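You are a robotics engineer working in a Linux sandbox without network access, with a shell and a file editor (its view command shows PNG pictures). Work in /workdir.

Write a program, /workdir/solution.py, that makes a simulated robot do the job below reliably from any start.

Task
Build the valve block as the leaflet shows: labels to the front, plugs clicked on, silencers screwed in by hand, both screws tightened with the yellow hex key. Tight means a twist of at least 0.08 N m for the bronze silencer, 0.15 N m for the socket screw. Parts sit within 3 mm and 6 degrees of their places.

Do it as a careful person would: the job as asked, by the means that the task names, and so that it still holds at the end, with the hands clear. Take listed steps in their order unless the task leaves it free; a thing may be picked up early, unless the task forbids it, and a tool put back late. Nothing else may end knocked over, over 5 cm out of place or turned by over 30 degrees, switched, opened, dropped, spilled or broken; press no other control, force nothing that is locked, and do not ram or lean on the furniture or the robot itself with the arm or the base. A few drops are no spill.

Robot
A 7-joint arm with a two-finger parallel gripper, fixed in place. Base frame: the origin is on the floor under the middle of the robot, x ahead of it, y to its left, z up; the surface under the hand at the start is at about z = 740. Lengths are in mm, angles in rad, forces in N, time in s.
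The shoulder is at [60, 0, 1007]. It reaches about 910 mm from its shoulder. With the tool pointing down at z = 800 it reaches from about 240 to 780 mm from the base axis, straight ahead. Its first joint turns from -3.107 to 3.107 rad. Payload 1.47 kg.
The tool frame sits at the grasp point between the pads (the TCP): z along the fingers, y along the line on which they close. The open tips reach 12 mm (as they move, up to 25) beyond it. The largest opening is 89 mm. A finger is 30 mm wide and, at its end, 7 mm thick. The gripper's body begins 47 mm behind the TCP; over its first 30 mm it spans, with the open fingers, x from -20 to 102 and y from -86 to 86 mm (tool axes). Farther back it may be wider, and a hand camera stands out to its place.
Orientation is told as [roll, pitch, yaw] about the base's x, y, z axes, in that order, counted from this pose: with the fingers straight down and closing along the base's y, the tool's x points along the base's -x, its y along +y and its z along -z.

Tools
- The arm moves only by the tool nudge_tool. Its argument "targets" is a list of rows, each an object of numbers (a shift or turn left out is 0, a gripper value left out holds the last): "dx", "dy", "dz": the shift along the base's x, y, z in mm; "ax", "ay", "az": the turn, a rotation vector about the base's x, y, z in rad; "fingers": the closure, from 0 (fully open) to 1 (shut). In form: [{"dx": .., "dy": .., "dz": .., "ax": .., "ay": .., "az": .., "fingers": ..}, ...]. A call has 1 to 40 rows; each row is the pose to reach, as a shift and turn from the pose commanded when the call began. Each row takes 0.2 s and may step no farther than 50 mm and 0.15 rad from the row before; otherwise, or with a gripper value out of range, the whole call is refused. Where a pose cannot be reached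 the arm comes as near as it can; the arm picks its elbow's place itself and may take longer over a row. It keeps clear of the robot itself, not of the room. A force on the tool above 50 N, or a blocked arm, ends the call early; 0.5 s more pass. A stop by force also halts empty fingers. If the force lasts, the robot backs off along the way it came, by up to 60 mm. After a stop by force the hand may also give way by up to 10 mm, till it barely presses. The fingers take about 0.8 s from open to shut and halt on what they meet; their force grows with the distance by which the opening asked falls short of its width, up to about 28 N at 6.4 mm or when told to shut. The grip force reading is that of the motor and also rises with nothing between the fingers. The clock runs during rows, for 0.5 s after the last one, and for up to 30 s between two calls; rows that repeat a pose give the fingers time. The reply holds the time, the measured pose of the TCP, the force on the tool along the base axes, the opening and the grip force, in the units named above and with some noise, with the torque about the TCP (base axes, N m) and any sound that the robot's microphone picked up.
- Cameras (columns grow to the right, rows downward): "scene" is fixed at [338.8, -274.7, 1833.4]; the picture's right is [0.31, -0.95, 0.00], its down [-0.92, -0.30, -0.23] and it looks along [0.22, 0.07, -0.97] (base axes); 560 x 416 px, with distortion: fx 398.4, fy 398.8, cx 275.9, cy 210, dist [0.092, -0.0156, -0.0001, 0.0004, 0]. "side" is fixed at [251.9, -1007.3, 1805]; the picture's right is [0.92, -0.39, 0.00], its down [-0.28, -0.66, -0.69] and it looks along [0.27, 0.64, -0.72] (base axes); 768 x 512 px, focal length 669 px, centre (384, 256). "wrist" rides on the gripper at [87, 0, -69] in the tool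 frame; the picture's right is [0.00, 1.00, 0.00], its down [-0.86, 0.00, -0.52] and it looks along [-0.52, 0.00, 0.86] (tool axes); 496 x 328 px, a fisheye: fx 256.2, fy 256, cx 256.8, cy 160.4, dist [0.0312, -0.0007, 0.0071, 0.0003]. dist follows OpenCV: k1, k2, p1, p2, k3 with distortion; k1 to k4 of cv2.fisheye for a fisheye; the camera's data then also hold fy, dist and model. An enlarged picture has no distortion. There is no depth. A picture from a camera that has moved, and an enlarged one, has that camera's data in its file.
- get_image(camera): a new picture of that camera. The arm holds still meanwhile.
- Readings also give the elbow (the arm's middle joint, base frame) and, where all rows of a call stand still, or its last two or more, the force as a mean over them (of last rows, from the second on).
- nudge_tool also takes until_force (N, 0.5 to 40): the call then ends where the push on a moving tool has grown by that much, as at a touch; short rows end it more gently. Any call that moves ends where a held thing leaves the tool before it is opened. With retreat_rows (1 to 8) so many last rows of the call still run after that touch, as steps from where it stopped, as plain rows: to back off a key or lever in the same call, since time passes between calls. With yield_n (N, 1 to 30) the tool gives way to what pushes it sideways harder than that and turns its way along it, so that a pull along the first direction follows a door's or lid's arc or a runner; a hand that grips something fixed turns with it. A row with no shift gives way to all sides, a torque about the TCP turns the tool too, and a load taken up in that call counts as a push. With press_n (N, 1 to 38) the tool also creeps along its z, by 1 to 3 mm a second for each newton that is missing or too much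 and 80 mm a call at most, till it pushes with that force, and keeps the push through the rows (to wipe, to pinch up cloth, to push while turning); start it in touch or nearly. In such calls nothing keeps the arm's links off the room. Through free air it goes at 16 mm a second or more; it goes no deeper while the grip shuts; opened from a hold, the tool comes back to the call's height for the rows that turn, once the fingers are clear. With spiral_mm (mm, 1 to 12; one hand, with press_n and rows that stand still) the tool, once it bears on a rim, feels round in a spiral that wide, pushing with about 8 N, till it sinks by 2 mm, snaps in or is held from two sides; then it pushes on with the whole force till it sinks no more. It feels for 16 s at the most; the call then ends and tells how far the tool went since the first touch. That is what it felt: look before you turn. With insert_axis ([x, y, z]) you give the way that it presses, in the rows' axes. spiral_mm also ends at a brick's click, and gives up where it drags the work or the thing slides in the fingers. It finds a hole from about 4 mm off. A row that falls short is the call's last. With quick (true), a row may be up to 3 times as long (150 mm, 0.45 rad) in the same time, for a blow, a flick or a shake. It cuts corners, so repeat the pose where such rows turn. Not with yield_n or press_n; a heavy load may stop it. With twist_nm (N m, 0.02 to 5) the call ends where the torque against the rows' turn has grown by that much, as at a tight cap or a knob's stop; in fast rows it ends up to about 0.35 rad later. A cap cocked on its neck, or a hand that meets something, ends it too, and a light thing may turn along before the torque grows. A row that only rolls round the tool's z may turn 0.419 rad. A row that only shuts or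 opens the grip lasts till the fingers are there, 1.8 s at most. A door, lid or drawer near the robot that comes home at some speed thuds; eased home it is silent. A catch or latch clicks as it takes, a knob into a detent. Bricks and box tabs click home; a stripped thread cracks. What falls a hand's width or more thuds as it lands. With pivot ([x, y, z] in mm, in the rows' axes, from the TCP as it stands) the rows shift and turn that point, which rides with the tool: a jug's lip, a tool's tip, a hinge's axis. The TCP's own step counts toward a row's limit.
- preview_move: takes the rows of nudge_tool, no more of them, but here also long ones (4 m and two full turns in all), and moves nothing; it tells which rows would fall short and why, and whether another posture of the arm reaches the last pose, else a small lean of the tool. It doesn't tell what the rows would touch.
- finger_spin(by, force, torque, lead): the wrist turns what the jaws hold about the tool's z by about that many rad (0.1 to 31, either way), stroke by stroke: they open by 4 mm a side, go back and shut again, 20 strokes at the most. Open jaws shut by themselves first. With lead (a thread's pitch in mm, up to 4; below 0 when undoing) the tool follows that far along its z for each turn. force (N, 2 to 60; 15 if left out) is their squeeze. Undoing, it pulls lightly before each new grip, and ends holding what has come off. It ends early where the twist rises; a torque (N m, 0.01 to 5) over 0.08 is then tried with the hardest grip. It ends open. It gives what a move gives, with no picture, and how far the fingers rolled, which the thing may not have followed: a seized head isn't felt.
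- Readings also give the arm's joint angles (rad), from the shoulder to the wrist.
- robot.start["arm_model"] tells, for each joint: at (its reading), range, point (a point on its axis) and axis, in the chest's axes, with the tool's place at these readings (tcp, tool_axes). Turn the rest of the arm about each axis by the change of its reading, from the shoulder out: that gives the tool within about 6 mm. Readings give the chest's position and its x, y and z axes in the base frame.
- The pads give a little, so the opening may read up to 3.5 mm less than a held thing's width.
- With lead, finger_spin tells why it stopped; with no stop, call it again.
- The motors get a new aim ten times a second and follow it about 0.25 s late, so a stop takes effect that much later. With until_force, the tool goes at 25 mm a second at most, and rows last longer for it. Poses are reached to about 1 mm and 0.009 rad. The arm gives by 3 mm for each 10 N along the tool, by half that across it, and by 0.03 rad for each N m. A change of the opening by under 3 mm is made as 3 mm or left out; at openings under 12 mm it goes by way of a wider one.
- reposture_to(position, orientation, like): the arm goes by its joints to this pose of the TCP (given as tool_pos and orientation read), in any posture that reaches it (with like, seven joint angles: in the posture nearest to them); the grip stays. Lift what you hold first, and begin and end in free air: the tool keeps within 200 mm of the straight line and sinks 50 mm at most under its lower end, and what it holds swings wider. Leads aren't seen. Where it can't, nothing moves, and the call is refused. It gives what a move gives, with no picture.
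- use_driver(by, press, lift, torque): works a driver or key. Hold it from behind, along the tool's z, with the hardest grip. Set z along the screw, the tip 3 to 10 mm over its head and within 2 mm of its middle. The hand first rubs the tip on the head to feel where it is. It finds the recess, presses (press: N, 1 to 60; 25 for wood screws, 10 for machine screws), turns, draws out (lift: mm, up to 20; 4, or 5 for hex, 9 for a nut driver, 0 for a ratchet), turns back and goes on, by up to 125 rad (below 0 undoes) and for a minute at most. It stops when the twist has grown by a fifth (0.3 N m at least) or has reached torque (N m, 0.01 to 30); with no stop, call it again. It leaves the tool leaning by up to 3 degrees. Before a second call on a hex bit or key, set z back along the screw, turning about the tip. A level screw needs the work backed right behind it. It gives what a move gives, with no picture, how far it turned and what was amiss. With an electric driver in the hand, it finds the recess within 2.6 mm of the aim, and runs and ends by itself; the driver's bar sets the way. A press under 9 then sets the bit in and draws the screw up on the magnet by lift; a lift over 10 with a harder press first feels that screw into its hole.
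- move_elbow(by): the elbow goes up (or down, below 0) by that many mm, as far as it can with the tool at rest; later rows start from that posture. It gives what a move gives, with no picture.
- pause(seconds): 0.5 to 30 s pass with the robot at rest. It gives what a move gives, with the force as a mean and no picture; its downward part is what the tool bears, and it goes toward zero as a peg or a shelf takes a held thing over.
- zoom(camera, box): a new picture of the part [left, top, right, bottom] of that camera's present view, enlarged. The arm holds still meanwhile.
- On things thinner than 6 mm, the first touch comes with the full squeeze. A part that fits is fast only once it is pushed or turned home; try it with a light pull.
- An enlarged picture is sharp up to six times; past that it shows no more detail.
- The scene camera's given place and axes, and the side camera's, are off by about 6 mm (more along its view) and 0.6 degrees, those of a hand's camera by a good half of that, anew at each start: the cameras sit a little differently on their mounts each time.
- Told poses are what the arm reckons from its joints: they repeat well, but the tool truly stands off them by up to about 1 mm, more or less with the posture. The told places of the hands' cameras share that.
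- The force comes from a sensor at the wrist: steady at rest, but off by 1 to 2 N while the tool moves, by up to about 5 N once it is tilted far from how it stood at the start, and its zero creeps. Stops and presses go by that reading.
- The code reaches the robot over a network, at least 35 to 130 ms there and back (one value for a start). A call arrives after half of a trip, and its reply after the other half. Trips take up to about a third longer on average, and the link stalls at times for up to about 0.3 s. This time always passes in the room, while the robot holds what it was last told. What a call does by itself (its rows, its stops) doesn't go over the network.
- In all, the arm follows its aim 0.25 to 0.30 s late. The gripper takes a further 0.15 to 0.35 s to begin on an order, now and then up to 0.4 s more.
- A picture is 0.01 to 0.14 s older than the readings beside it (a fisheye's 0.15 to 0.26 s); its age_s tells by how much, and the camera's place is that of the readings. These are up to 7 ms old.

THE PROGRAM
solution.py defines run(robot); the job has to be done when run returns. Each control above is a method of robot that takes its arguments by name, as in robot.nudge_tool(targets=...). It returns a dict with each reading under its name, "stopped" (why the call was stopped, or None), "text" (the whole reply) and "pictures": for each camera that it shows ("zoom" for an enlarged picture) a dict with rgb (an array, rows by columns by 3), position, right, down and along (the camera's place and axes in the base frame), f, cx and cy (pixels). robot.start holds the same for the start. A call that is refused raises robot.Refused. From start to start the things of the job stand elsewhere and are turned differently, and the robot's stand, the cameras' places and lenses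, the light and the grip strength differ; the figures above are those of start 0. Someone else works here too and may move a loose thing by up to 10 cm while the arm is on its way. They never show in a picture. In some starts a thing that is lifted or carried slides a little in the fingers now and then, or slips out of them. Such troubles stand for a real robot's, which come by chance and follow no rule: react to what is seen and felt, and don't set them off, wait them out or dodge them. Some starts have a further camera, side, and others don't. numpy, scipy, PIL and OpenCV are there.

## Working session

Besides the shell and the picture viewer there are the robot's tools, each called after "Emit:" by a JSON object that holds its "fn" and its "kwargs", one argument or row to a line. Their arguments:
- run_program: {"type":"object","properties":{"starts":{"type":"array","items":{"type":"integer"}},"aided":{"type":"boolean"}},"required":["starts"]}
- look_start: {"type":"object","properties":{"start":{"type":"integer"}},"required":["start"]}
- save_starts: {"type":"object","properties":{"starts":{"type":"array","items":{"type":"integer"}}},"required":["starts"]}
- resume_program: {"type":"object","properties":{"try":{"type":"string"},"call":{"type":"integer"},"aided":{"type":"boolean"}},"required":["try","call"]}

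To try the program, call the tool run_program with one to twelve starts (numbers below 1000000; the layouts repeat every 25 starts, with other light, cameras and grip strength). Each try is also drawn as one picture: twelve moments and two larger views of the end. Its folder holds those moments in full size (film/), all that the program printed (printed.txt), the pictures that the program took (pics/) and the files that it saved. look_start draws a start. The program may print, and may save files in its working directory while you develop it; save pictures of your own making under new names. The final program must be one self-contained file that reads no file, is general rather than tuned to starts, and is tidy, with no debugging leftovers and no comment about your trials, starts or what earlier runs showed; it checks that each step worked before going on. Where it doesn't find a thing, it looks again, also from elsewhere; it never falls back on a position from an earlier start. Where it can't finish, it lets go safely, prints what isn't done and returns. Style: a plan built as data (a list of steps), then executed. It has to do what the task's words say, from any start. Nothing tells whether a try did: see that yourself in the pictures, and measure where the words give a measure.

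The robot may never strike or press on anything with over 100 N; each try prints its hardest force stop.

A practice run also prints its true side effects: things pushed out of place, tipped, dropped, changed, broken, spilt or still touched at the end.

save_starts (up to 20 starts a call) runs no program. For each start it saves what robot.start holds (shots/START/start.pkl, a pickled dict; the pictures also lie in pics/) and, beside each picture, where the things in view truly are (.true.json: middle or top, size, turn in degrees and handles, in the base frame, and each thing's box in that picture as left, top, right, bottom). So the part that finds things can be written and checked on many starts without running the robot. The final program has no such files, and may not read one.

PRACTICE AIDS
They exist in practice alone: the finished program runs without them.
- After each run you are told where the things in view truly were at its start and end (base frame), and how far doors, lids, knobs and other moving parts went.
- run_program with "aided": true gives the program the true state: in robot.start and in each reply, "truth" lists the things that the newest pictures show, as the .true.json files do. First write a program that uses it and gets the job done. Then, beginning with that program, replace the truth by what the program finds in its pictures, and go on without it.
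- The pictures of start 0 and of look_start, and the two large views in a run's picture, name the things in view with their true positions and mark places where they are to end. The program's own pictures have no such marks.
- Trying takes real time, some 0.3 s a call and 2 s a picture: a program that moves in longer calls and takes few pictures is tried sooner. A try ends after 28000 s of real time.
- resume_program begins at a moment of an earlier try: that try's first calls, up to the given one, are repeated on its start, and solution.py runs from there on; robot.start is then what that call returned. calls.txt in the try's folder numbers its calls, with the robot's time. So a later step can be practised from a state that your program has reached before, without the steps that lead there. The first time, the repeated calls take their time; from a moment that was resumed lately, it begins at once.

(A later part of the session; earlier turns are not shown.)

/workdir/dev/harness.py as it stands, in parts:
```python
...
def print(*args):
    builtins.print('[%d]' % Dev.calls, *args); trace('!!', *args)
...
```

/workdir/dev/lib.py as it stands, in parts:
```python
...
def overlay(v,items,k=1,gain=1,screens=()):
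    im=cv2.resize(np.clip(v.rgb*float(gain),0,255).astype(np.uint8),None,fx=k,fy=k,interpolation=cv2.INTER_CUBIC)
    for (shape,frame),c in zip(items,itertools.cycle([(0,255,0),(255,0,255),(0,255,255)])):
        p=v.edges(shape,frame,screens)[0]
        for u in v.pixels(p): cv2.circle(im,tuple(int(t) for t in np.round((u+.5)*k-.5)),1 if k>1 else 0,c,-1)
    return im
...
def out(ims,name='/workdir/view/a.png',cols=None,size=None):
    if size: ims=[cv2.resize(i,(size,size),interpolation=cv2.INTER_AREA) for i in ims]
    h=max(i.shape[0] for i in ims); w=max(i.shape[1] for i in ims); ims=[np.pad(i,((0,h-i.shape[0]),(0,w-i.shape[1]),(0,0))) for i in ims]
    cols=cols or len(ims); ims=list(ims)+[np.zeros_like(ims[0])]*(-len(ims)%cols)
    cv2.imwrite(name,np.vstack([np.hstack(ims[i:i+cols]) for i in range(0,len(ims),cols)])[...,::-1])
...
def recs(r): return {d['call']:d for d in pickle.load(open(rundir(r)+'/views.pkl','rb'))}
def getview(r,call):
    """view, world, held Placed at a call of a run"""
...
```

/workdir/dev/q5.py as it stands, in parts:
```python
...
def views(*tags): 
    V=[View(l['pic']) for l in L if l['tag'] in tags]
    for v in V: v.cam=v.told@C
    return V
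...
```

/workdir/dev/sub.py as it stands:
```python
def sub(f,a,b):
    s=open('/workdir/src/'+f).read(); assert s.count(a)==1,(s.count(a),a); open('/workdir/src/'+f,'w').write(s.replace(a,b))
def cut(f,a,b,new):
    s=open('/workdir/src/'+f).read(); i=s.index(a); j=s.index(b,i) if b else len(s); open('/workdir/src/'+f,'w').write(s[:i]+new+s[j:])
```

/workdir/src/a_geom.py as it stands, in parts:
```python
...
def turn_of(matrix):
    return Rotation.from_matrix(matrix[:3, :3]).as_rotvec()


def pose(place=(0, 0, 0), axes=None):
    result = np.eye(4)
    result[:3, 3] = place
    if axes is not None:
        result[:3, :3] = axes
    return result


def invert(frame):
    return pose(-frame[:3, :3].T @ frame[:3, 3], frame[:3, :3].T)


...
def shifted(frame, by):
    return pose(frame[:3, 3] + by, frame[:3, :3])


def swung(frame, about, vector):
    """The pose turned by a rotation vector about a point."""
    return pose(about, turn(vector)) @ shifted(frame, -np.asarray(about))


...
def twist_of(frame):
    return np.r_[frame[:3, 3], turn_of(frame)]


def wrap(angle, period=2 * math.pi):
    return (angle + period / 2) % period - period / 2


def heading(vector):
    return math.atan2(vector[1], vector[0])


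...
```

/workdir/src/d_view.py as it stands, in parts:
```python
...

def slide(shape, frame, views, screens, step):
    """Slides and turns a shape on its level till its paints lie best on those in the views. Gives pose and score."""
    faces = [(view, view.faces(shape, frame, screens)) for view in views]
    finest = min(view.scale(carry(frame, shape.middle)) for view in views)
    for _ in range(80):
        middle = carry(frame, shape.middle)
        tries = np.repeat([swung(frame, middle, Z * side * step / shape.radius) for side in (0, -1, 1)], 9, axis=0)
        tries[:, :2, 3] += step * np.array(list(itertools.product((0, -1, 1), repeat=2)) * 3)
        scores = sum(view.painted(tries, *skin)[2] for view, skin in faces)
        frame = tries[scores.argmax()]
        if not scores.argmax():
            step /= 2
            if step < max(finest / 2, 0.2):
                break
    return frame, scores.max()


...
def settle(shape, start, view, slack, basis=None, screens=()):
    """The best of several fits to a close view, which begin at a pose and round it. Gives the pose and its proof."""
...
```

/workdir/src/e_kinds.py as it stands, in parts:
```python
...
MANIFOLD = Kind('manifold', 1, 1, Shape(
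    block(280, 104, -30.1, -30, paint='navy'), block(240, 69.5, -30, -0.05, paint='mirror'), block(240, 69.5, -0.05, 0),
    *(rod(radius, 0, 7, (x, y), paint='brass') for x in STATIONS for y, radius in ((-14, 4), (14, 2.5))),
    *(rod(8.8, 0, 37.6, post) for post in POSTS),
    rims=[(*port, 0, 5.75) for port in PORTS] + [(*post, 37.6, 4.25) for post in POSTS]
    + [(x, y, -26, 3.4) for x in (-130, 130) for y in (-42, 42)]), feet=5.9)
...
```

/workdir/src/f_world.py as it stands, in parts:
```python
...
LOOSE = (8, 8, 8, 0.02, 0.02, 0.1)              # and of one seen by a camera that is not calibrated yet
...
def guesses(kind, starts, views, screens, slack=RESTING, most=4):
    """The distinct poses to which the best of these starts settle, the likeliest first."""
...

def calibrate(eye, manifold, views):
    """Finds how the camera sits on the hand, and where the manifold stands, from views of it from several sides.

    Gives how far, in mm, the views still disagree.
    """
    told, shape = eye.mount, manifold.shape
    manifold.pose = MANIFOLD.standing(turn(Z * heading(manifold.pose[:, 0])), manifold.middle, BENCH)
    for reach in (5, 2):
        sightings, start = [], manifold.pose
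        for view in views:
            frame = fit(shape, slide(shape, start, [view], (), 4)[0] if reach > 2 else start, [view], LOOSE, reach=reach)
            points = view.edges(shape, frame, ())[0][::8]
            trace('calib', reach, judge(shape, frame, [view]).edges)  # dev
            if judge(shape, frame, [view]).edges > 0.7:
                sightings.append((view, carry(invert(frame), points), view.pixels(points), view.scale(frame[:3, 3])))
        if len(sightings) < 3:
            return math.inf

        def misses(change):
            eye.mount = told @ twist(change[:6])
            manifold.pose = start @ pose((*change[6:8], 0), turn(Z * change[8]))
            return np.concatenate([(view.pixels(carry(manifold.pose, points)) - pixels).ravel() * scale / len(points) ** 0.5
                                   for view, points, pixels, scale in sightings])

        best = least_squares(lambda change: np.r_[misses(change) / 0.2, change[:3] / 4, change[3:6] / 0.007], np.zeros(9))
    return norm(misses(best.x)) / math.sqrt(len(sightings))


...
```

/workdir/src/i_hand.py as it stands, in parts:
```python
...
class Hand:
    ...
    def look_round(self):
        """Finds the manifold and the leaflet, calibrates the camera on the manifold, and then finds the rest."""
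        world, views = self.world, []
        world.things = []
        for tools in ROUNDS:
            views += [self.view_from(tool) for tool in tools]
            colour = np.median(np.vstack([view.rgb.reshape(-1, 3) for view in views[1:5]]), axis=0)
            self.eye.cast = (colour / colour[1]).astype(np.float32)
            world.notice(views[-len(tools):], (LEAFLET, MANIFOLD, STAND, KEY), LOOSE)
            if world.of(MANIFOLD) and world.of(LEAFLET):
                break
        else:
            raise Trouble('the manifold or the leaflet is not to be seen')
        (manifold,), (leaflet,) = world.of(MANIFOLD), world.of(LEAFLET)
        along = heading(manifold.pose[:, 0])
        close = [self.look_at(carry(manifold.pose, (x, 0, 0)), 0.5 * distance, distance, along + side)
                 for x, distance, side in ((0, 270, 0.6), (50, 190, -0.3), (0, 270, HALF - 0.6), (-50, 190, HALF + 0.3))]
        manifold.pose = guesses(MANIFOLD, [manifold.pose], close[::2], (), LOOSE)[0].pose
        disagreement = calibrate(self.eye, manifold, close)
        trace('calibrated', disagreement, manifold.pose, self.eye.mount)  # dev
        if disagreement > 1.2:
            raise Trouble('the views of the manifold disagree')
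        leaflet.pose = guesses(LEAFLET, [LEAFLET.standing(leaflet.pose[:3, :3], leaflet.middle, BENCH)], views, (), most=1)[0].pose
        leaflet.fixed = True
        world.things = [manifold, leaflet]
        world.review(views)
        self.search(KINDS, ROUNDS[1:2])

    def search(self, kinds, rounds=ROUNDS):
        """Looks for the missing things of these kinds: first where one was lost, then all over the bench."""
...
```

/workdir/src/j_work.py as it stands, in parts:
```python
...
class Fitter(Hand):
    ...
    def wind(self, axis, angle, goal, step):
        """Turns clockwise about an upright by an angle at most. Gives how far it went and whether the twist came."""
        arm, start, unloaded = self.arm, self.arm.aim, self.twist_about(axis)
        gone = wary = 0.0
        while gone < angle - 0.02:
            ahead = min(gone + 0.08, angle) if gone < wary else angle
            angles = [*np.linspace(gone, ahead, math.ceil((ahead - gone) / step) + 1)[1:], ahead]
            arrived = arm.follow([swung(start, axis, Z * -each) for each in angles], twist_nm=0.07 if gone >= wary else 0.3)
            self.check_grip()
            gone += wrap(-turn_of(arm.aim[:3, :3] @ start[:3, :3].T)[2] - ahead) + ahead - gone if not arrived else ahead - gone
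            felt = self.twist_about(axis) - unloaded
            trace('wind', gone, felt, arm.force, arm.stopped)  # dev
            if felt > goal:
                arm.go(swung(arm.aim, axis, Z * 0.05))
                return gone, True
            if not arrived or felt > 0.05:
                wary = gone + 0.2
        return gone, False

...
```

```bash
cd /workdir && cat > dev/s1.py <<'EOF'
import re,sys,glob,collections,numpy as np
S=collections.defaultdict(list)
for f in sys.argv[1:]:
    kind=None
    for l in open(f):
        m=re.search(r' pick (\w+)',l)
        if m: kind=m.group(1)
        if ' held ' in l:
            p=re.findall(r'P\(a\d+ s([\d.]+) p([\d.]+) e([\d.]+)',l)
            S[kind].append((float(p[-1][2]),float(p[-1][1]),int(l.split(' held ')[1].split()[0])))
for k,v in S.items():
    v=np.array(v); print(k,len(v),'edges',np.percentile(v[:,0],[0,5,25,50,100]).round(2),'paint',np.percentile(v[:,1],[0,5,50]).round(2),'wide',int((v[:,2]>0).sum()))
EOF
python3 dev/s1.py runs/022_start*/log.txt runs/024_start{9,3,10}/log.txt; cat src/h_plan.py | sed -n 1,120p
```

```text
# ---------------------------------------------------------------- room to move, and grips

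# The hand behind its fingers, with some room to spare: palm, body, wrist, camera and the camera's bracket.
HAND = Shape(block(52, 116, -80, -42), block(88, 124, -175, -72), rod(52, -290, -170),
             block(56, 56, -80, -42, (82, 0)), block(110, 60, -150, -72, (74, 0)))
CAMERA = np.array([87.0, 0.0, -69.0])
SIGHT = np.array([-0.36, 0.0, 0.933])       # a line of sight from the camera that passes the fingers
HOVER = 55.0            # how far over a grip the hand stops to look
STEEPEST = 1.25         # the most that the hand is tilted at the bench

# A way to hold a kind: the axis that the fingers close along, the width there, the point to centre the pads on,
# and how far the finger tips should and must reach past that point. The first is the one that it is mounted with.
Hold = namedtuple('Hold', 'axis width heart reach least')
HOLDS = {
    VALVE: (Hold(Y, 52, (0, 0, 19), 9, -2), Hold(X, 22, (0, 0, 19), 9, -2)),
    BLANK: (Hold(Y, 52, (0, 0, 19), 9, -2), Hold(X, 22, (0, 0, 19), 9, -2)),
    PLUG: (Hold(Y, 20, (0, 0, 14), 8, -4), Hold(X, 18, (0, 0, 14), 8, -4)),
    BAR: (Hold(Y, 26, (44, 0, 8), 5, 1), Hold(Y, 26, (0, 0, 8), 5, -1), Hold(Z, 14, (0, 0, 7), 8, -1)),
    SILENCER: (Hold(X, 19, (0, 0, 23), 7, 3),),
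    SCREW: (Hold(X, 13, (0, 0, 4), 3, -1),),
    KEY: (Hold(X, 76, (0, 0, 97), 9, 3), Hold(Y, 16, (0, 0, 97), 9, 3)),
}
STYLES = [(aside, shallow) for aside in (0, -12, 12) for shallow in (False, True)]       # of a grip where room is short
# `pose` is the thing's, `grip` the tool's in the thing's frame, and `goal` where to set it down for a new grip.
Pick = namedtuple('Pick', 'pose hold grip opening goal')


class Trouble(Exception):
    """A move did not go as planned; the step may be tried again."""


def tilt_of(frame):
    """How far a tool is from pointing straight down."""
    return math.acos(np.clip(-frame[2, 2], -1, 1))


def opened(width, by=8.0):
    return min(width + by, WIDEST)


class Room:
    """The bench, and points on the things that are in the way."""

    def __init__(self, things):
        clouds = [carry(thing.pose, thing.shape.cloud) for thing in things]
        self.points = np.vstack([np.zeros((0, 3)), *clouds])
        self.shyness = np.concatenate([[], *(np.full(len(cloud), 10.0 * (thing.kind is LEAFLET))
                                             for thing, cloud in zip(things, clouds))])

    def around(self, shape, frame, far=30.0):
        """How far a placed shape is from the nearest thing, or `far` if that is less."""
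        corners = carry(frame, shape.hull)
        near = ((self.points > corners.min(0) - far - 10) & (self.points < corners.max(0) + far + 10)).all(1)
        return (shape.distance(carry(invert(frame), self.points[near])) - self.shyness[near]).min(initial=far)

    def for_hand(self, tool, opening):
        """The room that the hand has at this pose; negative if the arm cannot put it there."""
        over_bench = carry(tool, HAND.hull)[:, 2].min() - BENCH
        if over_bench < 0 or joints_for(tool) is None:
            return -1.0
        return min(over_bench + 3, self.around(HAND, tool) * 1.5, self.around(fingers(round(opening)), tool))

    def for_load(self, tool, opening, load):
        """The room that the hand has, with the things that it holds placed in the tool frame."""
        parts = [Placed(HAND, np.eye(4)), Placed(fingers(round(opening)), np.eye(4)), *load]
        return min(self.around(shape, tool @ frame) for shape, frame in parts)

    def takes(self, tool, opening, rise=HOVER, least=2.0):
        """Whether the hand can come straight down to this pose."""
        return self.for_hand(tool, opening) >= least and joints_for(shifted(tool, Z * rise)) is not None


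def variants(kind, frame):
    """The poses of a kind that look the same as this one; of a round thing that lies, those with a level x axis."""
    lies = not kind.folds and abs(frame[2, 2]) < 0.99
    count, first = (2, heading(frame[2, :2]) - QUARTER) if lies else (kind.folds or 12, 0)
    return [frame @ pose(axes=turn(Z * (first + math.tau * step / count))) for step in range(count)]


def floor_of(kind, axes):
    """The plane, in a thing's frame, that the fingers must stay above when it is set down with these axes."""
    return (Z, 2.1) if axes[2, 2] > 0.99 else (axes[2], (kind.shape.hull @ axes[2]).min() + 2)


def grip_with(hold, axes, floors, aside=0, shallow=False):
    """The tool's pose in a thing's frame that keeps the finger tips off the floors, or None.

    The pads are to lie as near as may be to so far `aside` of the hold's heart, and to reach deep unless `shallow`.
    """
    across, closing, along = axes.T
    shifts = np.arange(-12, 13, 2)
    reach = np.full(len(shifts), float(hold.least + 2 if shallow else hold.reach))
    for up, height in floors:
        free = up @ hold.heart + shifts * (up @ across) - 15 * abs(up @ across) - (hold.width / 2 + 12) * abs(up @ closing)
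        reach = np.minimum(reach, (free - height) / max(-up @ along, 0.02))
    best = np.argmax(100 * (reach >= hold.least) + reach - 0.25 * np.abs(shifts - aside))
    if reach[best] < hold.least or any(up @ along > 0.05 for up, _ in floors):
        return None
    return pose(hold.heart + shifts[best] * across + (reach[best] - tip_depth(hold.width)) * along, axes)


def approaches(thing):
    """The ways in which the hand can meet a thing as it lies: its pose, the hold, and the tool's axes in its frame."""
    kind = thing.kind
    for frame, hold, side in itertools.product(variants(kind, thing.pose), HOLDS[kind], (1, -1)):
        if abs(frame[2, :3] @ hold.axis) < 0.6 and (side > 0 or kind.folds):
            for angle in np.radians(np.arange(0, 360, 5)):
                along = turn(hold.axis * angle) @ (X if hold.axis[2] else -Z)
                axes = np.c_[np.cross(side * hold.axis, along), side * hold.axis, along]
                if tilt_of(frame[:3, :3] @ axes) <= STEEPEST:
                    yield frame, hold, axes


def picks(thing, rest, room, joints, styles=STYLES[:1]):
    """The picks that there is room for and after which the thing can be put into this rest, the best first."""
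    kind = thing.kind
    for style in styles:
        found = []
        for frame, hold, axes in approaches(thing):
            grip = grip_with(hold, axes, [floor_of(kind, frame[:3, :3]), floor_of(kind, rest)], *style)Traceback (most recent call last):
  File "/workdir/dev/s1.py", line 10, in <module>
    S[kind].append((float(p[-1][2]),float(p[-1][1]),int(l.split(' held ')[1].split()[0])))
                          ~^^^^
IndexError: list index out of range
```

```bash
cd /workdir && cat > /tmp/e1.py <<'EOF'
exec(open('/workdir/dev/sub.py').read())
sub('i_hand.py',"        manifold.pose = guesses(MANIFOLD, [manifold.pose], close[::2], (), LOOSE)[0].pose\n","        manifold.pose = right_way_round(manifold, close)\n")
sub('f_world.py','''def calibrate(eye''','''def right_way_round(thing, views):
    """The pose of a thing that looks nearly alike from both ends, by the vote of some views."""
    found = [guess for view in views for guess in guesses(thing.kind, [thing.pose], [view], (), LOOSE)]
    sides = [[guess for guess in found if side * guess.pose[:, 0] @ thing.pose[:, 0] > 0] for side in (1, -1)]
    winners = max(sides, key=lambda side: sum(guess.proof.merit for guess in side))
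    return max(winners, key=lambda guess: guess.proof.merit).pose


def calibrate(eye''')
sub('j_work.py',"""            gone += wrap(-turn_of(arm.aim[:3, :3] @ start[:3, :3].T)[2] - ahead) + ahead - gone if not arrived else ahead - gone
""","""            midway = (gone + ahead) / 2
            gone = midway + wrap(heading(start[:, 1]) - heading(arm.aim[:, 1]) - midway)
""")
sub('d_view.py','''def slide(shape, frame, views, screens, step):
    """Slides and turns a shape on its level till its paints lie best on those in the views. Gives pose and score."""''','''def slide(shape, frame, views, screens, step, plane=np.eye(3)):
    """Slides and turns a shape till its paints lie best on those in the views. Gives its pose and score.

    It keeps to the plane of the first two of these axes.
    """''')
sub('d_view.py','''Z * side * step / shape.radius) for side in (0, -1, 1)], 9, axis=0)
        tries[:, :2, 3] += step * np.array(list(itertools.product((0, -1, 1), repeat=2)) * 3)''','''plane[:, 2] * side * step / shape.radius) for side in (0, -1, 1)], 9, axis=0)
        tries[:, :3, 3] += step * np.array(list(itertools.product((0, -1, 1), repeat=2)) * 3) @ plane[:, :2].T''')
EOF
python3 /tmp/e1.py; sed -i 's/            S\[kind\]/            if p: S[kind]/' dev/s1.py; python3 dev/s1.py runs/022_start*/log.txt runs/024_start{9,3,10}/log.txt; cat src/h_plan.py | sed -n 120,270p; cat src/a_geom.py | grep -n "^def \|^[A-Z]"
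```

```text
silencer 24 edges [0.78 0.8  0.83 0.84 0.91] paint [0.51 0.52 0.64] wide 3
valve 26 edges [0.68 0.74 0.8  0.9  0.98] paint [0.91 0.98 0.99] wide 0
blanking 8 edges [0.72 0.72 0.74 0.96 0.99] paint [0.94 0.96 1.  ] wide 0
plug 38 edges [0.7  0.71 0.78 0.8  0.93] paint [0.56 0.83 0.97] wide 0
clamp 9 edges [0.81 0.83 0.86 0.96 1.  ] paint [0.95 0.95 0.97] wide 0
screw 16 edges [0.62 0.63 0.68 0.74 0.87] paint [0.86 0.9  0.96] wide 0
hex 61 edges [0.59 0.68 0.77 0.92 0.99] paint [0.85 0.9  0.94] wide 10
            grip = grip_with(hold, axes, [floor_of(kind, frame[:3, :3]), floor_of(kind, rest)], *style)
            posture = None if grip is None or abs(rest[2] @ hold.axis) > 0.05 else joints_for(frame @ grip)
            if posture is not None and HAND.distance(carry(invert(grip), kind.shape.hull)).min() > 3:
                tilts = np.array([tilt_of(frame @ grip), tilt_of(rest @ axes)])
                cost = (tilts @ (1 + tilts) + 0.03 * np.abs(posture - joints).sum()
                        + 0.5 * (hold is not HOLDS[kind][0]) + 0.2 * (kind.folds == 1 and grip[0, 0] < 0))
                found.append((cost, frame, hold, grip))
        for least, spare in ((5, 14), (2, 14), (1.5, 7)):
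            for _, frame, hold, grip in sorted(found, key=lambda option: option[0]):
                if room.takes(frame @ grip, opened(hold.width, spare), least=least):
                    yield Pick(frame, hold, grip, opened(hold.width, spare), None)


def free_spots(room, kind, near):
    """Places within easy reach where the bench has room for a thing of this kind, the nearest first."""
    spots = [np.array([x, y, BENCH]) for x in range(420, 701, 40) for y in range(-440, 441, 40)]
    spots = sorted((spot for spot in spots if norm(spot[:2] - SHOULDER[:2]) < 640), key=lambda spot: norm(spot - near))
    free = (spot for spot in spots if np.linalg.norm(room.points[:, :2] - spot[:2], axis=1).min() > kind.shape.radius + 30)
    return list(itertools.islice(free, 12))


def clears_bench(kind, hold, grip, rest):
    """Whether the hand stays over the bench when it sets a thing down in this rest."""
    hull = np.vstack([HAND.hull, fingers(round(opened(hold.width))).hull])
    return carry(kind.standing(rest, Z, BENCH) @ grip, hull)[:, 2].min() > BENCH + 0.5


def put_down(kind, hold, grip, rest, room, spots, joints):
    """Where on these spots the hand can set down what it holds, in this rest, the easiest first at each spot."""
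    for spot in spots:
        frames = [kind.standing(turn(Z * step * math.pi / 8) @ rest, spot, BENCH) for step in range(16)]
        postures = [(frame, joints_for(frame @ grip, STRETCH - 10)) for frame in frames]
        for frame, _ in sorted((pair for pair in postures if pair[1] is not None), key=lambda pair: norm(pair[1] - joints)):
            if room.takes(frame @ grip, opened(hold.width), least=4):
                yield frame


def plan_pick(world, thing, serves, joints):
    """A pick whose grip `serves` the work to come; or else one that brings the thing nearer to such a pick; or None."""
    kind, room, verdicts, effort = thing.kind, Room(world.besides(thing)), {}, itertools.count()
    spots = free_spots(room, kind, thing.middle)

    def direct(thing):
        for pick in picks(thing, np.eye(3), room, joints):
            way = (pick.hold.width, *np.round(pick.grip, 2).ravel())
            if way not in verdicts:
                verdicts[way] = serves(pick.hold, pick.grip)
            if verdicts[way]:
                return pick
        return None

    def distinct(thing, rest, styles):
        taken = []
        for pick in picks(thing, rest, room, joints, styles):
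            if clears_bench(kind, pick.hold, pick.grip, rest) and all(np.abs(pick.grip - other)[:3, :3].max() > 0.2 for other in taken):
                taken.append(pick.grip)
                yield pick

    def plan(thing, regrips, styles=STYLES[:1]):
        if not regrips:
            return direct(thing)
        for rest in kind.stations[:1] if regrips == 1 else kind.stations:
            for pick in itertools.islice(distinct(thing, rest, styles), 4):
                goals = put_down(kind, pick.hold, pick.grip, rest, room, spots, joints_for(pick.pose @ pick.grip))
                for goal in itertools.islice(goals, 24):
                    askew = (Thing(kind, swung(goal, carry(goal, kind.heart), Z * angle)) for angle in (-0.12, 0.12))
                    if next(effort) < 400 and all(plan(each, regrips - 1) for each in askew):
                        return pick._replace(goal=goal)
        return None

    return next(filter(None, (plan(thing, regrips, STYLES) for regrips in range(4))), None)


def sector(room, tool, about, opening):
    """The widest range of angles, up to a little over half a turn, through which the tool can swing about an upright.

    Gives the highest and the lowest angle.
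    """
    step, runs, before = math.pi / 24, [[]], None
    for angle in step * np.arange(-24, 60):
        swing = swung(tool, about, Z * angle)
        joints = joints_for(swing) if room.takes(swing, opening, 25) else None
        if joints is None or before is not None and np.abs(joints - before).max() > 0.6:
            runs.append([])
        runs[-1] += [] if joints is None else [angle]
        before = joints
    widest = max(runs, key=len)[:48] or [0.0]
    spare = max(0, len(widest) - 29) // 2
    return widest[-1 - spare], widest[spare]


def seat_for(seat, kind, room, hold, grip):
    """The like of a seat at which there is room to mount a thing with this grip, and to turn it; or None."""
    if kind in (SILENCER, SCREW, KEY):
        if tilt_of(seat @ grip) > 0.85:
            return None
        high, low = sector(room, seat @ grip, seat[:3, 3], opened(hold.width) if kind is not KEY else hold.width)
        return swung(seat, seat[:3, 3], Z * high) if high - low > (2.0 if kind is KEY else 0.5) else None
    if hold is not HOLDS[kind][0] or tilt_of(seat @ grip) > 0.2 or kind is BAR and grip[0, 0] < 0:
        return None
    return next((frame for frame in sorted(variants(kind, seat), key=lambda frame: -(frame @ grip)[:3, 0] @ seat[:3, 0])
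                 if room.takes(frame @ grip, opened(hold.width))), None)


def route(room, start, goal, joints, opening, load):
    """The lowest clear way between two poses: straight up to one pose, by the joints to another, and straight down.

    Gives those two poses, or None.
    """
    def lowest(tool):
        parts = [Placed(HAND, np.eye(4)), Placed(fingers(round(opening)), np.eye(4)), *load]
        return min(carry(tool @ frame, shape.hull)[:, 2].min() for shape, frame in parts)

    def raised(tool, height):
        up, inward = shifted(tool, Z * max(height - lowest(tool), 0)), -level(heading(tool[:3, 3] - SHOULDER))
        drawn = (shifted(up, inward * by) for by in range(0, 240, 12))
        return tool if height < lowest(tool) + 3 else next((each for each in drawn if joints_for(each, roll_limit=4) is not None), None)

    def clear(tools, least):
        return all(room.for_load(tool, opening, load) >= least and lowest(tool) > BENCH + 10 for tool in tools)

    margins = [min(room.for_load(end, opening, load) - 1, 8) for end in (start, goal)]
    for height in BENCH + np.arange(55, 400, 22):
        first, last = raised(start, height), raised(goal, height)
        if first is None or last is None or joints_for(last) is None:
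            continue
        before = joints if first is start else joints_for(first, roll_limit=4)
        swing = joints_for(last) - before
        shares = np.linspace(0, 1, 2 + int(norm(swing * [30, 30, 15, 25, 12, 15, 8])))
        if (clear(between(start, first, 15), margins[0]) and clear(between(goal, last, 15), margins[1])
                and clear((tool_at(before + share * swing) for share in shares), 12)):
            return first, last
    return None


def viewpoints(point, distance, side, joints):
    """Poses from which the hand's camera sees a point from a distance, and from one side if given; the best first."""
    found = []
    for step, nod, lean in itertools.product(range(16), (0, 0.3, -0.3), (0, 0.35, 0.7)):
        axes = turn(np.cross(level(heading(point - SHOULDER)), Z) * lean) @ turn(Z * step * math.pi / 8) @ HAND_DOWN @ turn(Y * nod)
        tool = pose(point - axes @ (CAMERA + distance * SIGHT), axes)
        posture = joints_for(tool, STRETCH - 5)
        if posture is not None:
            wanted = -Z if side is None else -0.8 * Z - 0.6 * level(side)
            found.append((norm(axes @ SIGHT - wanted) * (1 if side is None else 3) + 0.6 * tilt_of(tool)
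                          + 0.05 * np.abs(posture - joints).sum(), tool))
    return [tool for _, tool in sorted(found, key=lambda pair: pair[0])]
3:Lengths are in mm, angles in rad. A pose is a 4 x 4 matrix. The job is the list PLAN at the end of the file.
17:X, Y, Z = np.eye(3)
20:def turn(vector):
24:def turn_of(matrix):
28:def pose(place=(0, 0, 0), axes=None):
36:def invert(frame):
40:def carry(frame, points):
44:def shifted(frame, by):
48:def swung(frame, about, vector):
53:def twist(six):
57:def twist_of(frame):
61:def wrap(angle, period=2 * math.pi):
65:def heading(vector):
69:def level(angle):
73:def norm(vector):
```

```bash
cd /workdir && cat > dev/h1.py <<'EOF'
exec(open('/workdir/dev/lib.py').read())
r=sys.argv[1]; prior=recs(r)[int(sys.argv[2])]['held'][1]; ims=[]
for c in map(int,sys.argv[3:]):
    v,W,held=getview(r,c); frame=v.tool@prior; shape=held.shape; screens=W.things
    across=v.tool[:3,1]; plane=np.c_[Z,np.cross(across,Z),across]
    t=time.time(); found=[]
    basis=pose(frame[:3,3],np.c_[np.cross(across,Z),across,Z])
    for drop,angle in itertools.product((0,6),(0,-0.15,0.15,-0.3,0.3)):
        st=swung(shifted(frame,Z*-drop),v.tool[:3,3],across*angle)
        f,sc=slide(shape,st,[v],screens,3,plane)
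        f2,p=settle(shape,f,v,(3,1,3,0.02,0.03,0.02),pose(f[:3,3],basis[:3,:3]),screens)
        found.append((p.merit,f2,f))
        print(c,drop,angle,'slid',twist_of(invert(basis)@f@invert(frame)@basis).round(2),round(sc,4),'fit',twist_of(invert(basis)@f2@invert(frame)@basis).round(2),'e%.2f p%.2f m%d'%(p.edges,p.paint,p.merit))
    print(time.time()-t)
    b=max(found,key=lambda x:x[0]); ims.append(overlay(v,[(shape,b[1])],1,1.3,screens))
out(ims,cols=3)
EOF
python3 dev/h1.py 024_start10 698 709 716 725 736 749
```

```text
709 0 0 slid [ 3.  0.  0. -0. -0. -0.] 0.0827 fit [ 3.6   2.6   0.7   0.03 -0.02  0.02] e0.87 p0.97 m350
709 0 -0.15 slid [ 8.8   0.    0.59  0.   -0.06 -0.  ] 0.0788 fit [ 7.35  2.47  0.8   0.03 -0.05  0.02] e0.89 p0.97 m364
709 0 0.15 slid [-19.68   0.02   6.07  -0.     0.18   0.  ] 0.0646 fit [-10.71   2.17   2.53   0.02   0.12   0.02] e0.65 p0.90 m190
709 0 -0.3 slid [ 4.25  0.04 11.14  0.   -0.12 -0.  ] 0.083 fit [ 7.29  2.35  5.77  0.03 -0.1   0.01] e0.92 p0.97 m363
709 0 0.3 slid [-32.77   0.01   8.21  -0.     0.32   0.  ] 0.0659 fit [-18.55   2.07   4.05   0.02   0.2    0.02] e0.58 p0.89 m158
709 6 0 slid [3. 0. 0. 0. 0. 0.] 0.0827 fit [ 3.6   2.6   0.7   0.03 -0.02  0.02] e0.87 p0.97 m350
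709 6 -0.15 slid [ 0.1   0.01  3.57  0.   -0.01 -0.  ] 0.0797 fit [ 2.94  2.41  1.86  0.03 -0.02  0.02] e0.85 p0.97 m332
709 6 0.15 slid [-2.65 -0.03 -5.68 -0.    0.12  0.  ] 0.0821 fit [-9.07  2.23 -0.88  0.03  0.14  0.02] e0.63 p0.92 m184
709 6 -0.3 slid [39.47 -0.    5.35  0.   -0.37 -0.  ] 0.0743 fit [38.3   0.16  5.89  0.01 -0.38 -0.01] e0.83 p0.98 m328
709 6 0.3 slid [-33.04   0.01   8.48  -0.     0.32   0.  ] 0.0664 fit [-18.74   2.07   4.04   0.02   0.2    0.02] e0.58 p0.89 m160
3.600959300994873
716 0 0 slid [ 2.69 -0.   -0.37 -0.    0.01  0.  ] 0.0984 fit [ 3.56  0.54  1.39  0.01 -0.02 -0.01] e0.61 p0.96 m252
716 0 -0.15 slid [ 8.81  0.    0.43  0.   -0.06 -0.  ] 0.0981 fit [ 9.72  0.61  1.54  0.01 -0.09 -0.  ] e0.63 p0.97 m263
716 0 0.15 slid [-26.28   0.03   7.58  -0.     0.25   0.  ] 0.0943 fit [-20.53   1.87   4.88   0.02   0.22   0.02] e0.57 p0.90 m198
716 0 -0.3 slid [ 8.65  0.04  7.88  0.   -0.13 -0.  ] 0.1012 fit [ 8.79  0.71  6.42  0.03 -0.12  0.02] e0.70 p0.95 m281
716 0 0.3 slid [-35.06   0.08  15.9   -0.     0.26   0.  ] 0.1057 fit [-26.55   1.66   6.69   0.02   0.28   0.02] e0.55 p0.88 m179
716 6 0 slid [ 2.69 -0.   -0.37 -0.    0.01  0.  ] 0.0984 fit [ 3.56  0.54  1.39  0.01 -0.02 -0.01] e0.61 p0.96 m252
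716 6 -0.15 slid [ 9.95  0.    0.52  0.   -0.07 -0.  ] 0.0974 fit [ 9.76  0.61  1.52  0.01 -0.09 -0.  ] e0.62 p0.97 m261
716 6 0.15 slid [-27.09   0.07  12.59  -0.     0.2    0.  ] 0.1032 fit [-9.51  2.32  5.73  0.03  0.08  0.02] e0.60 p0.91 m204
716 6 -0.3 slid [41.92 -0.01  4.41  0.   -0.39 -0.  ] 0.0974 fit [38.98  0.11  5.86  0.01 -0.39 -0.  ] e0.85 p0.98 m392
716 6 0.3 slid [-33.31   0.06  13.72  -0.     0.27   0.  ] 0.1041 fit [-26.12   1.65   6.45   0.02   0.28   0.02] e0.55 p0.89 m185
4.290769100189209
725 0 0 slid [ 2.33 -0.   -4.04  0.    0.04  0.  ] 0.0945 fit [ 5.04  2.58 -0.47  0.03 -0.02  0.02] e0.87 p0.95 m381
725 0 -0.15 slid [ 9.12 -0.    0.02 -0.   -0.06  0.  ] 0.0986 fit [10.14  2.28  0.66  0.02 -0.08  0.  ] e0.96 p0.97 m425
725 0 0.15 slid [-24.36   0.    12.97  -0.     0.17   0.  ] 0.1018 fit [-18.22   1.34   7.08   0.01   0.16  -0.01] e0.57 p0.91 m198
725 0 -0.3 slid [ 9.23 -0.    5.07 -0.   -0.12 -0.  ] 0.0974 fit [ 8.15  2.32  5.03  0.02 -0.11  0.01] e0.97 p0.97 m419
725 0 0.3 slid [-32.04  -0.    13.02  -0.     0.26   0.  ] 0.1017 fit [-27.72   1.01   8.77   0.     0.27  -0.  ] e0.56 p0.89 m186
725 6 0 slid [ 2.33 -0.   -4.04  0.    0.04  0.  ] 0.0945 fit [ 5.04  2.58 -0.47  0.03 -0.02  0.02] e0.87 p0.95 m381
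725 6 -0.15 slid [13.14  0.   12.28  0.   -0.21  0.  ] 0.1032 fit [10.89  2.05 11.46  0.02 -0.19  0.01] e0.91 p0.97 m384
725 6 0.15 slid [-26.55  -0.    13.22  -0.     0.18   0.  ] 0.1022 fit [-18.37   1.34   7.13   0.01   0.16  -0.01] e0.57 p0.91 m195
725 6 -0.3 slid [12.7  -0.    0.39 -0.   -0.1   0.  ] 0.0976 fit [10.2   2.27  0.73  0.02 -0.09  0.  ] e0.95 p0.97 m424
725 6 0.3 slid [-39.26  -0.    13.75  -0.     0.35   0.  ] 0.0995 fit [-34.98   1.32   7.36   0.01   0.41   0.01] e0.55 p0.89 m193
2.907724618911743
736 0 0 slid [ 2.39 -0.   -1.01 -0.    0.01 -0.  ] 0.1333 fit [ 3.95  2.44 -0.37  0.03 -0.01  0.  ] e0.79 p0.98 m430
736 0 -0.15 slid [11.79 -0.   -2.16  0.   -0.09 -0.  ] 0.1353 fit [ 9.51  2.26 -0.15  0.03 -0.08 -0.  ] e0.84 p0.97 m445
736 0 0.15 slid [-12.53  -0.     4.28  -0.     0.15  -0.  ] 0.129 fit [-4.69  2.26  2.09  0.02  0.07  0.  ] e0.70 p0.95 m350
736 0 -0.3 slid [36.91  0.    4.43  0.   -0.39 -0.  ] 0.1313 fit [31.78  0.41  3.2   0.01 -0.34 -0.02] e0.77 p0.98 m408
736 0 0.3 slid [-28.53   0.    12.89   0.     0.29  -0.  ] 0.1282 fit [-24.     1.1   10.38   0.     0.27  -0.02] e0.59 p0.91 m249
736 6 0 slid [ 2.39 -0.   -1.01 -0.    0.01 -0.  ] 0.1333 fit [ 3.95  2.44 -0.37  0.03 -0.01  0.  ] e0.79 p0.98 m430
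736 6 -0.15 slid [20.64 -0.   -2.3  -0.   -0.18 -0.  ] 0.1335 fit [23.28  0.75 -2.35  0.01 -0.21 -0.01] e0.63 p0.99 m370
736 6 0.15 slid [-12.06  -0.     2.78  -0.     0.17  -0.  ] 0.1295 fit [-13.6    1.87   5.39   0.02   0.16  -0.  ] e0.62 p0.94 m296
736 6 -0.3 slid [41.17 -0.    5.2   0.   -0.43 -0.  ] 0.1275 fit [35.05  0.18  4.84  0.   -0.38 -0.02] e0.78 p0.97 m403
736 6 0.3 slid [-26.57  -0.    12.24   0.     0.27   0.  ] 0.1292 fit [-23.88   1.09  10.28   0.     0.26  -0.02] e0.59 p0.91 m249
4.912415981292725
749 0 0 slid [ 6.55  0.01 -2.58 -0.   -0.04  0.  ] 0.1306 fit [ 9.61  2.19 -1.46  0.02 -0.08 -0.01] e0.90 p0.97 m534
749 0 -0.15 slid [15.32  0.01 -5.58 -0.   -0.13  0.  ] 0.1323 fit [ 9.83  2.2  -1.73  0.02 -0.08 -0.01] e0.87 p0.97 m519
749 0 0.15 slid [-20.18  -0.02  14.04   0.     0.23  -0.  ] 0.124 fit [-6.46  2.06  5.09  0.01  0.09 -0.01] e0.68 p0.87 m325
749 0 -0.3 slid [20.64  0.   -6.08 -0.   -0.18  0.  ] 0.1325 fit [11.54  2.07 -1.96  0.02 -0.11 -0.01] e0.84 p0.97 m495
749 0 0.3 slid [-14.34   0.03   6.52   0.     0.2   -0.  ] 0.1245 fit [ 0.99  2.39  1.31  0.02  0.01 -0.  ] e0.81 p0.93 m457
749 6 0 slid [ 6.55  0.01 -2.58 -0.   -0.04  0.  ] 0.1306 fit [ 9.61  2.19 -1.46  0.02 -0.08 -0.01] e0.90 p0.97 m534
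749 6 -0.15 slid [26.57 -0.01 -3.67 -0.   -0.27  0.  ] 0.1305 fit [26.36  0.69 -2.97 -0.   -0.27 -0.02] e0.78 p0.98 m461
749 6 0.15 slid [-8.02  0.01  3.02  0.    0.13 -0.  ] 0.1275 fit [ 6.46  2.3  -0.5   0.02 -0.05 -0.01] e0.87 p0.96 m508
749 6 -0.3 slid [29.02 -0.01 -3.48 -0.   -0.29  0.  ] 0.1317 fit [28.83  0.54 -2.6  -0.   -0.3  -0.02] e0.80 p0.98 m470
749 6 0.3 slid [-23.95  -0.01  16.54   0.     0.28  -0.  ] 0.1236 fit [-18.76   2.16  12.69   0.02   0.23  -0.01] e0.61 p0.88 m273
4.116053104400635
```

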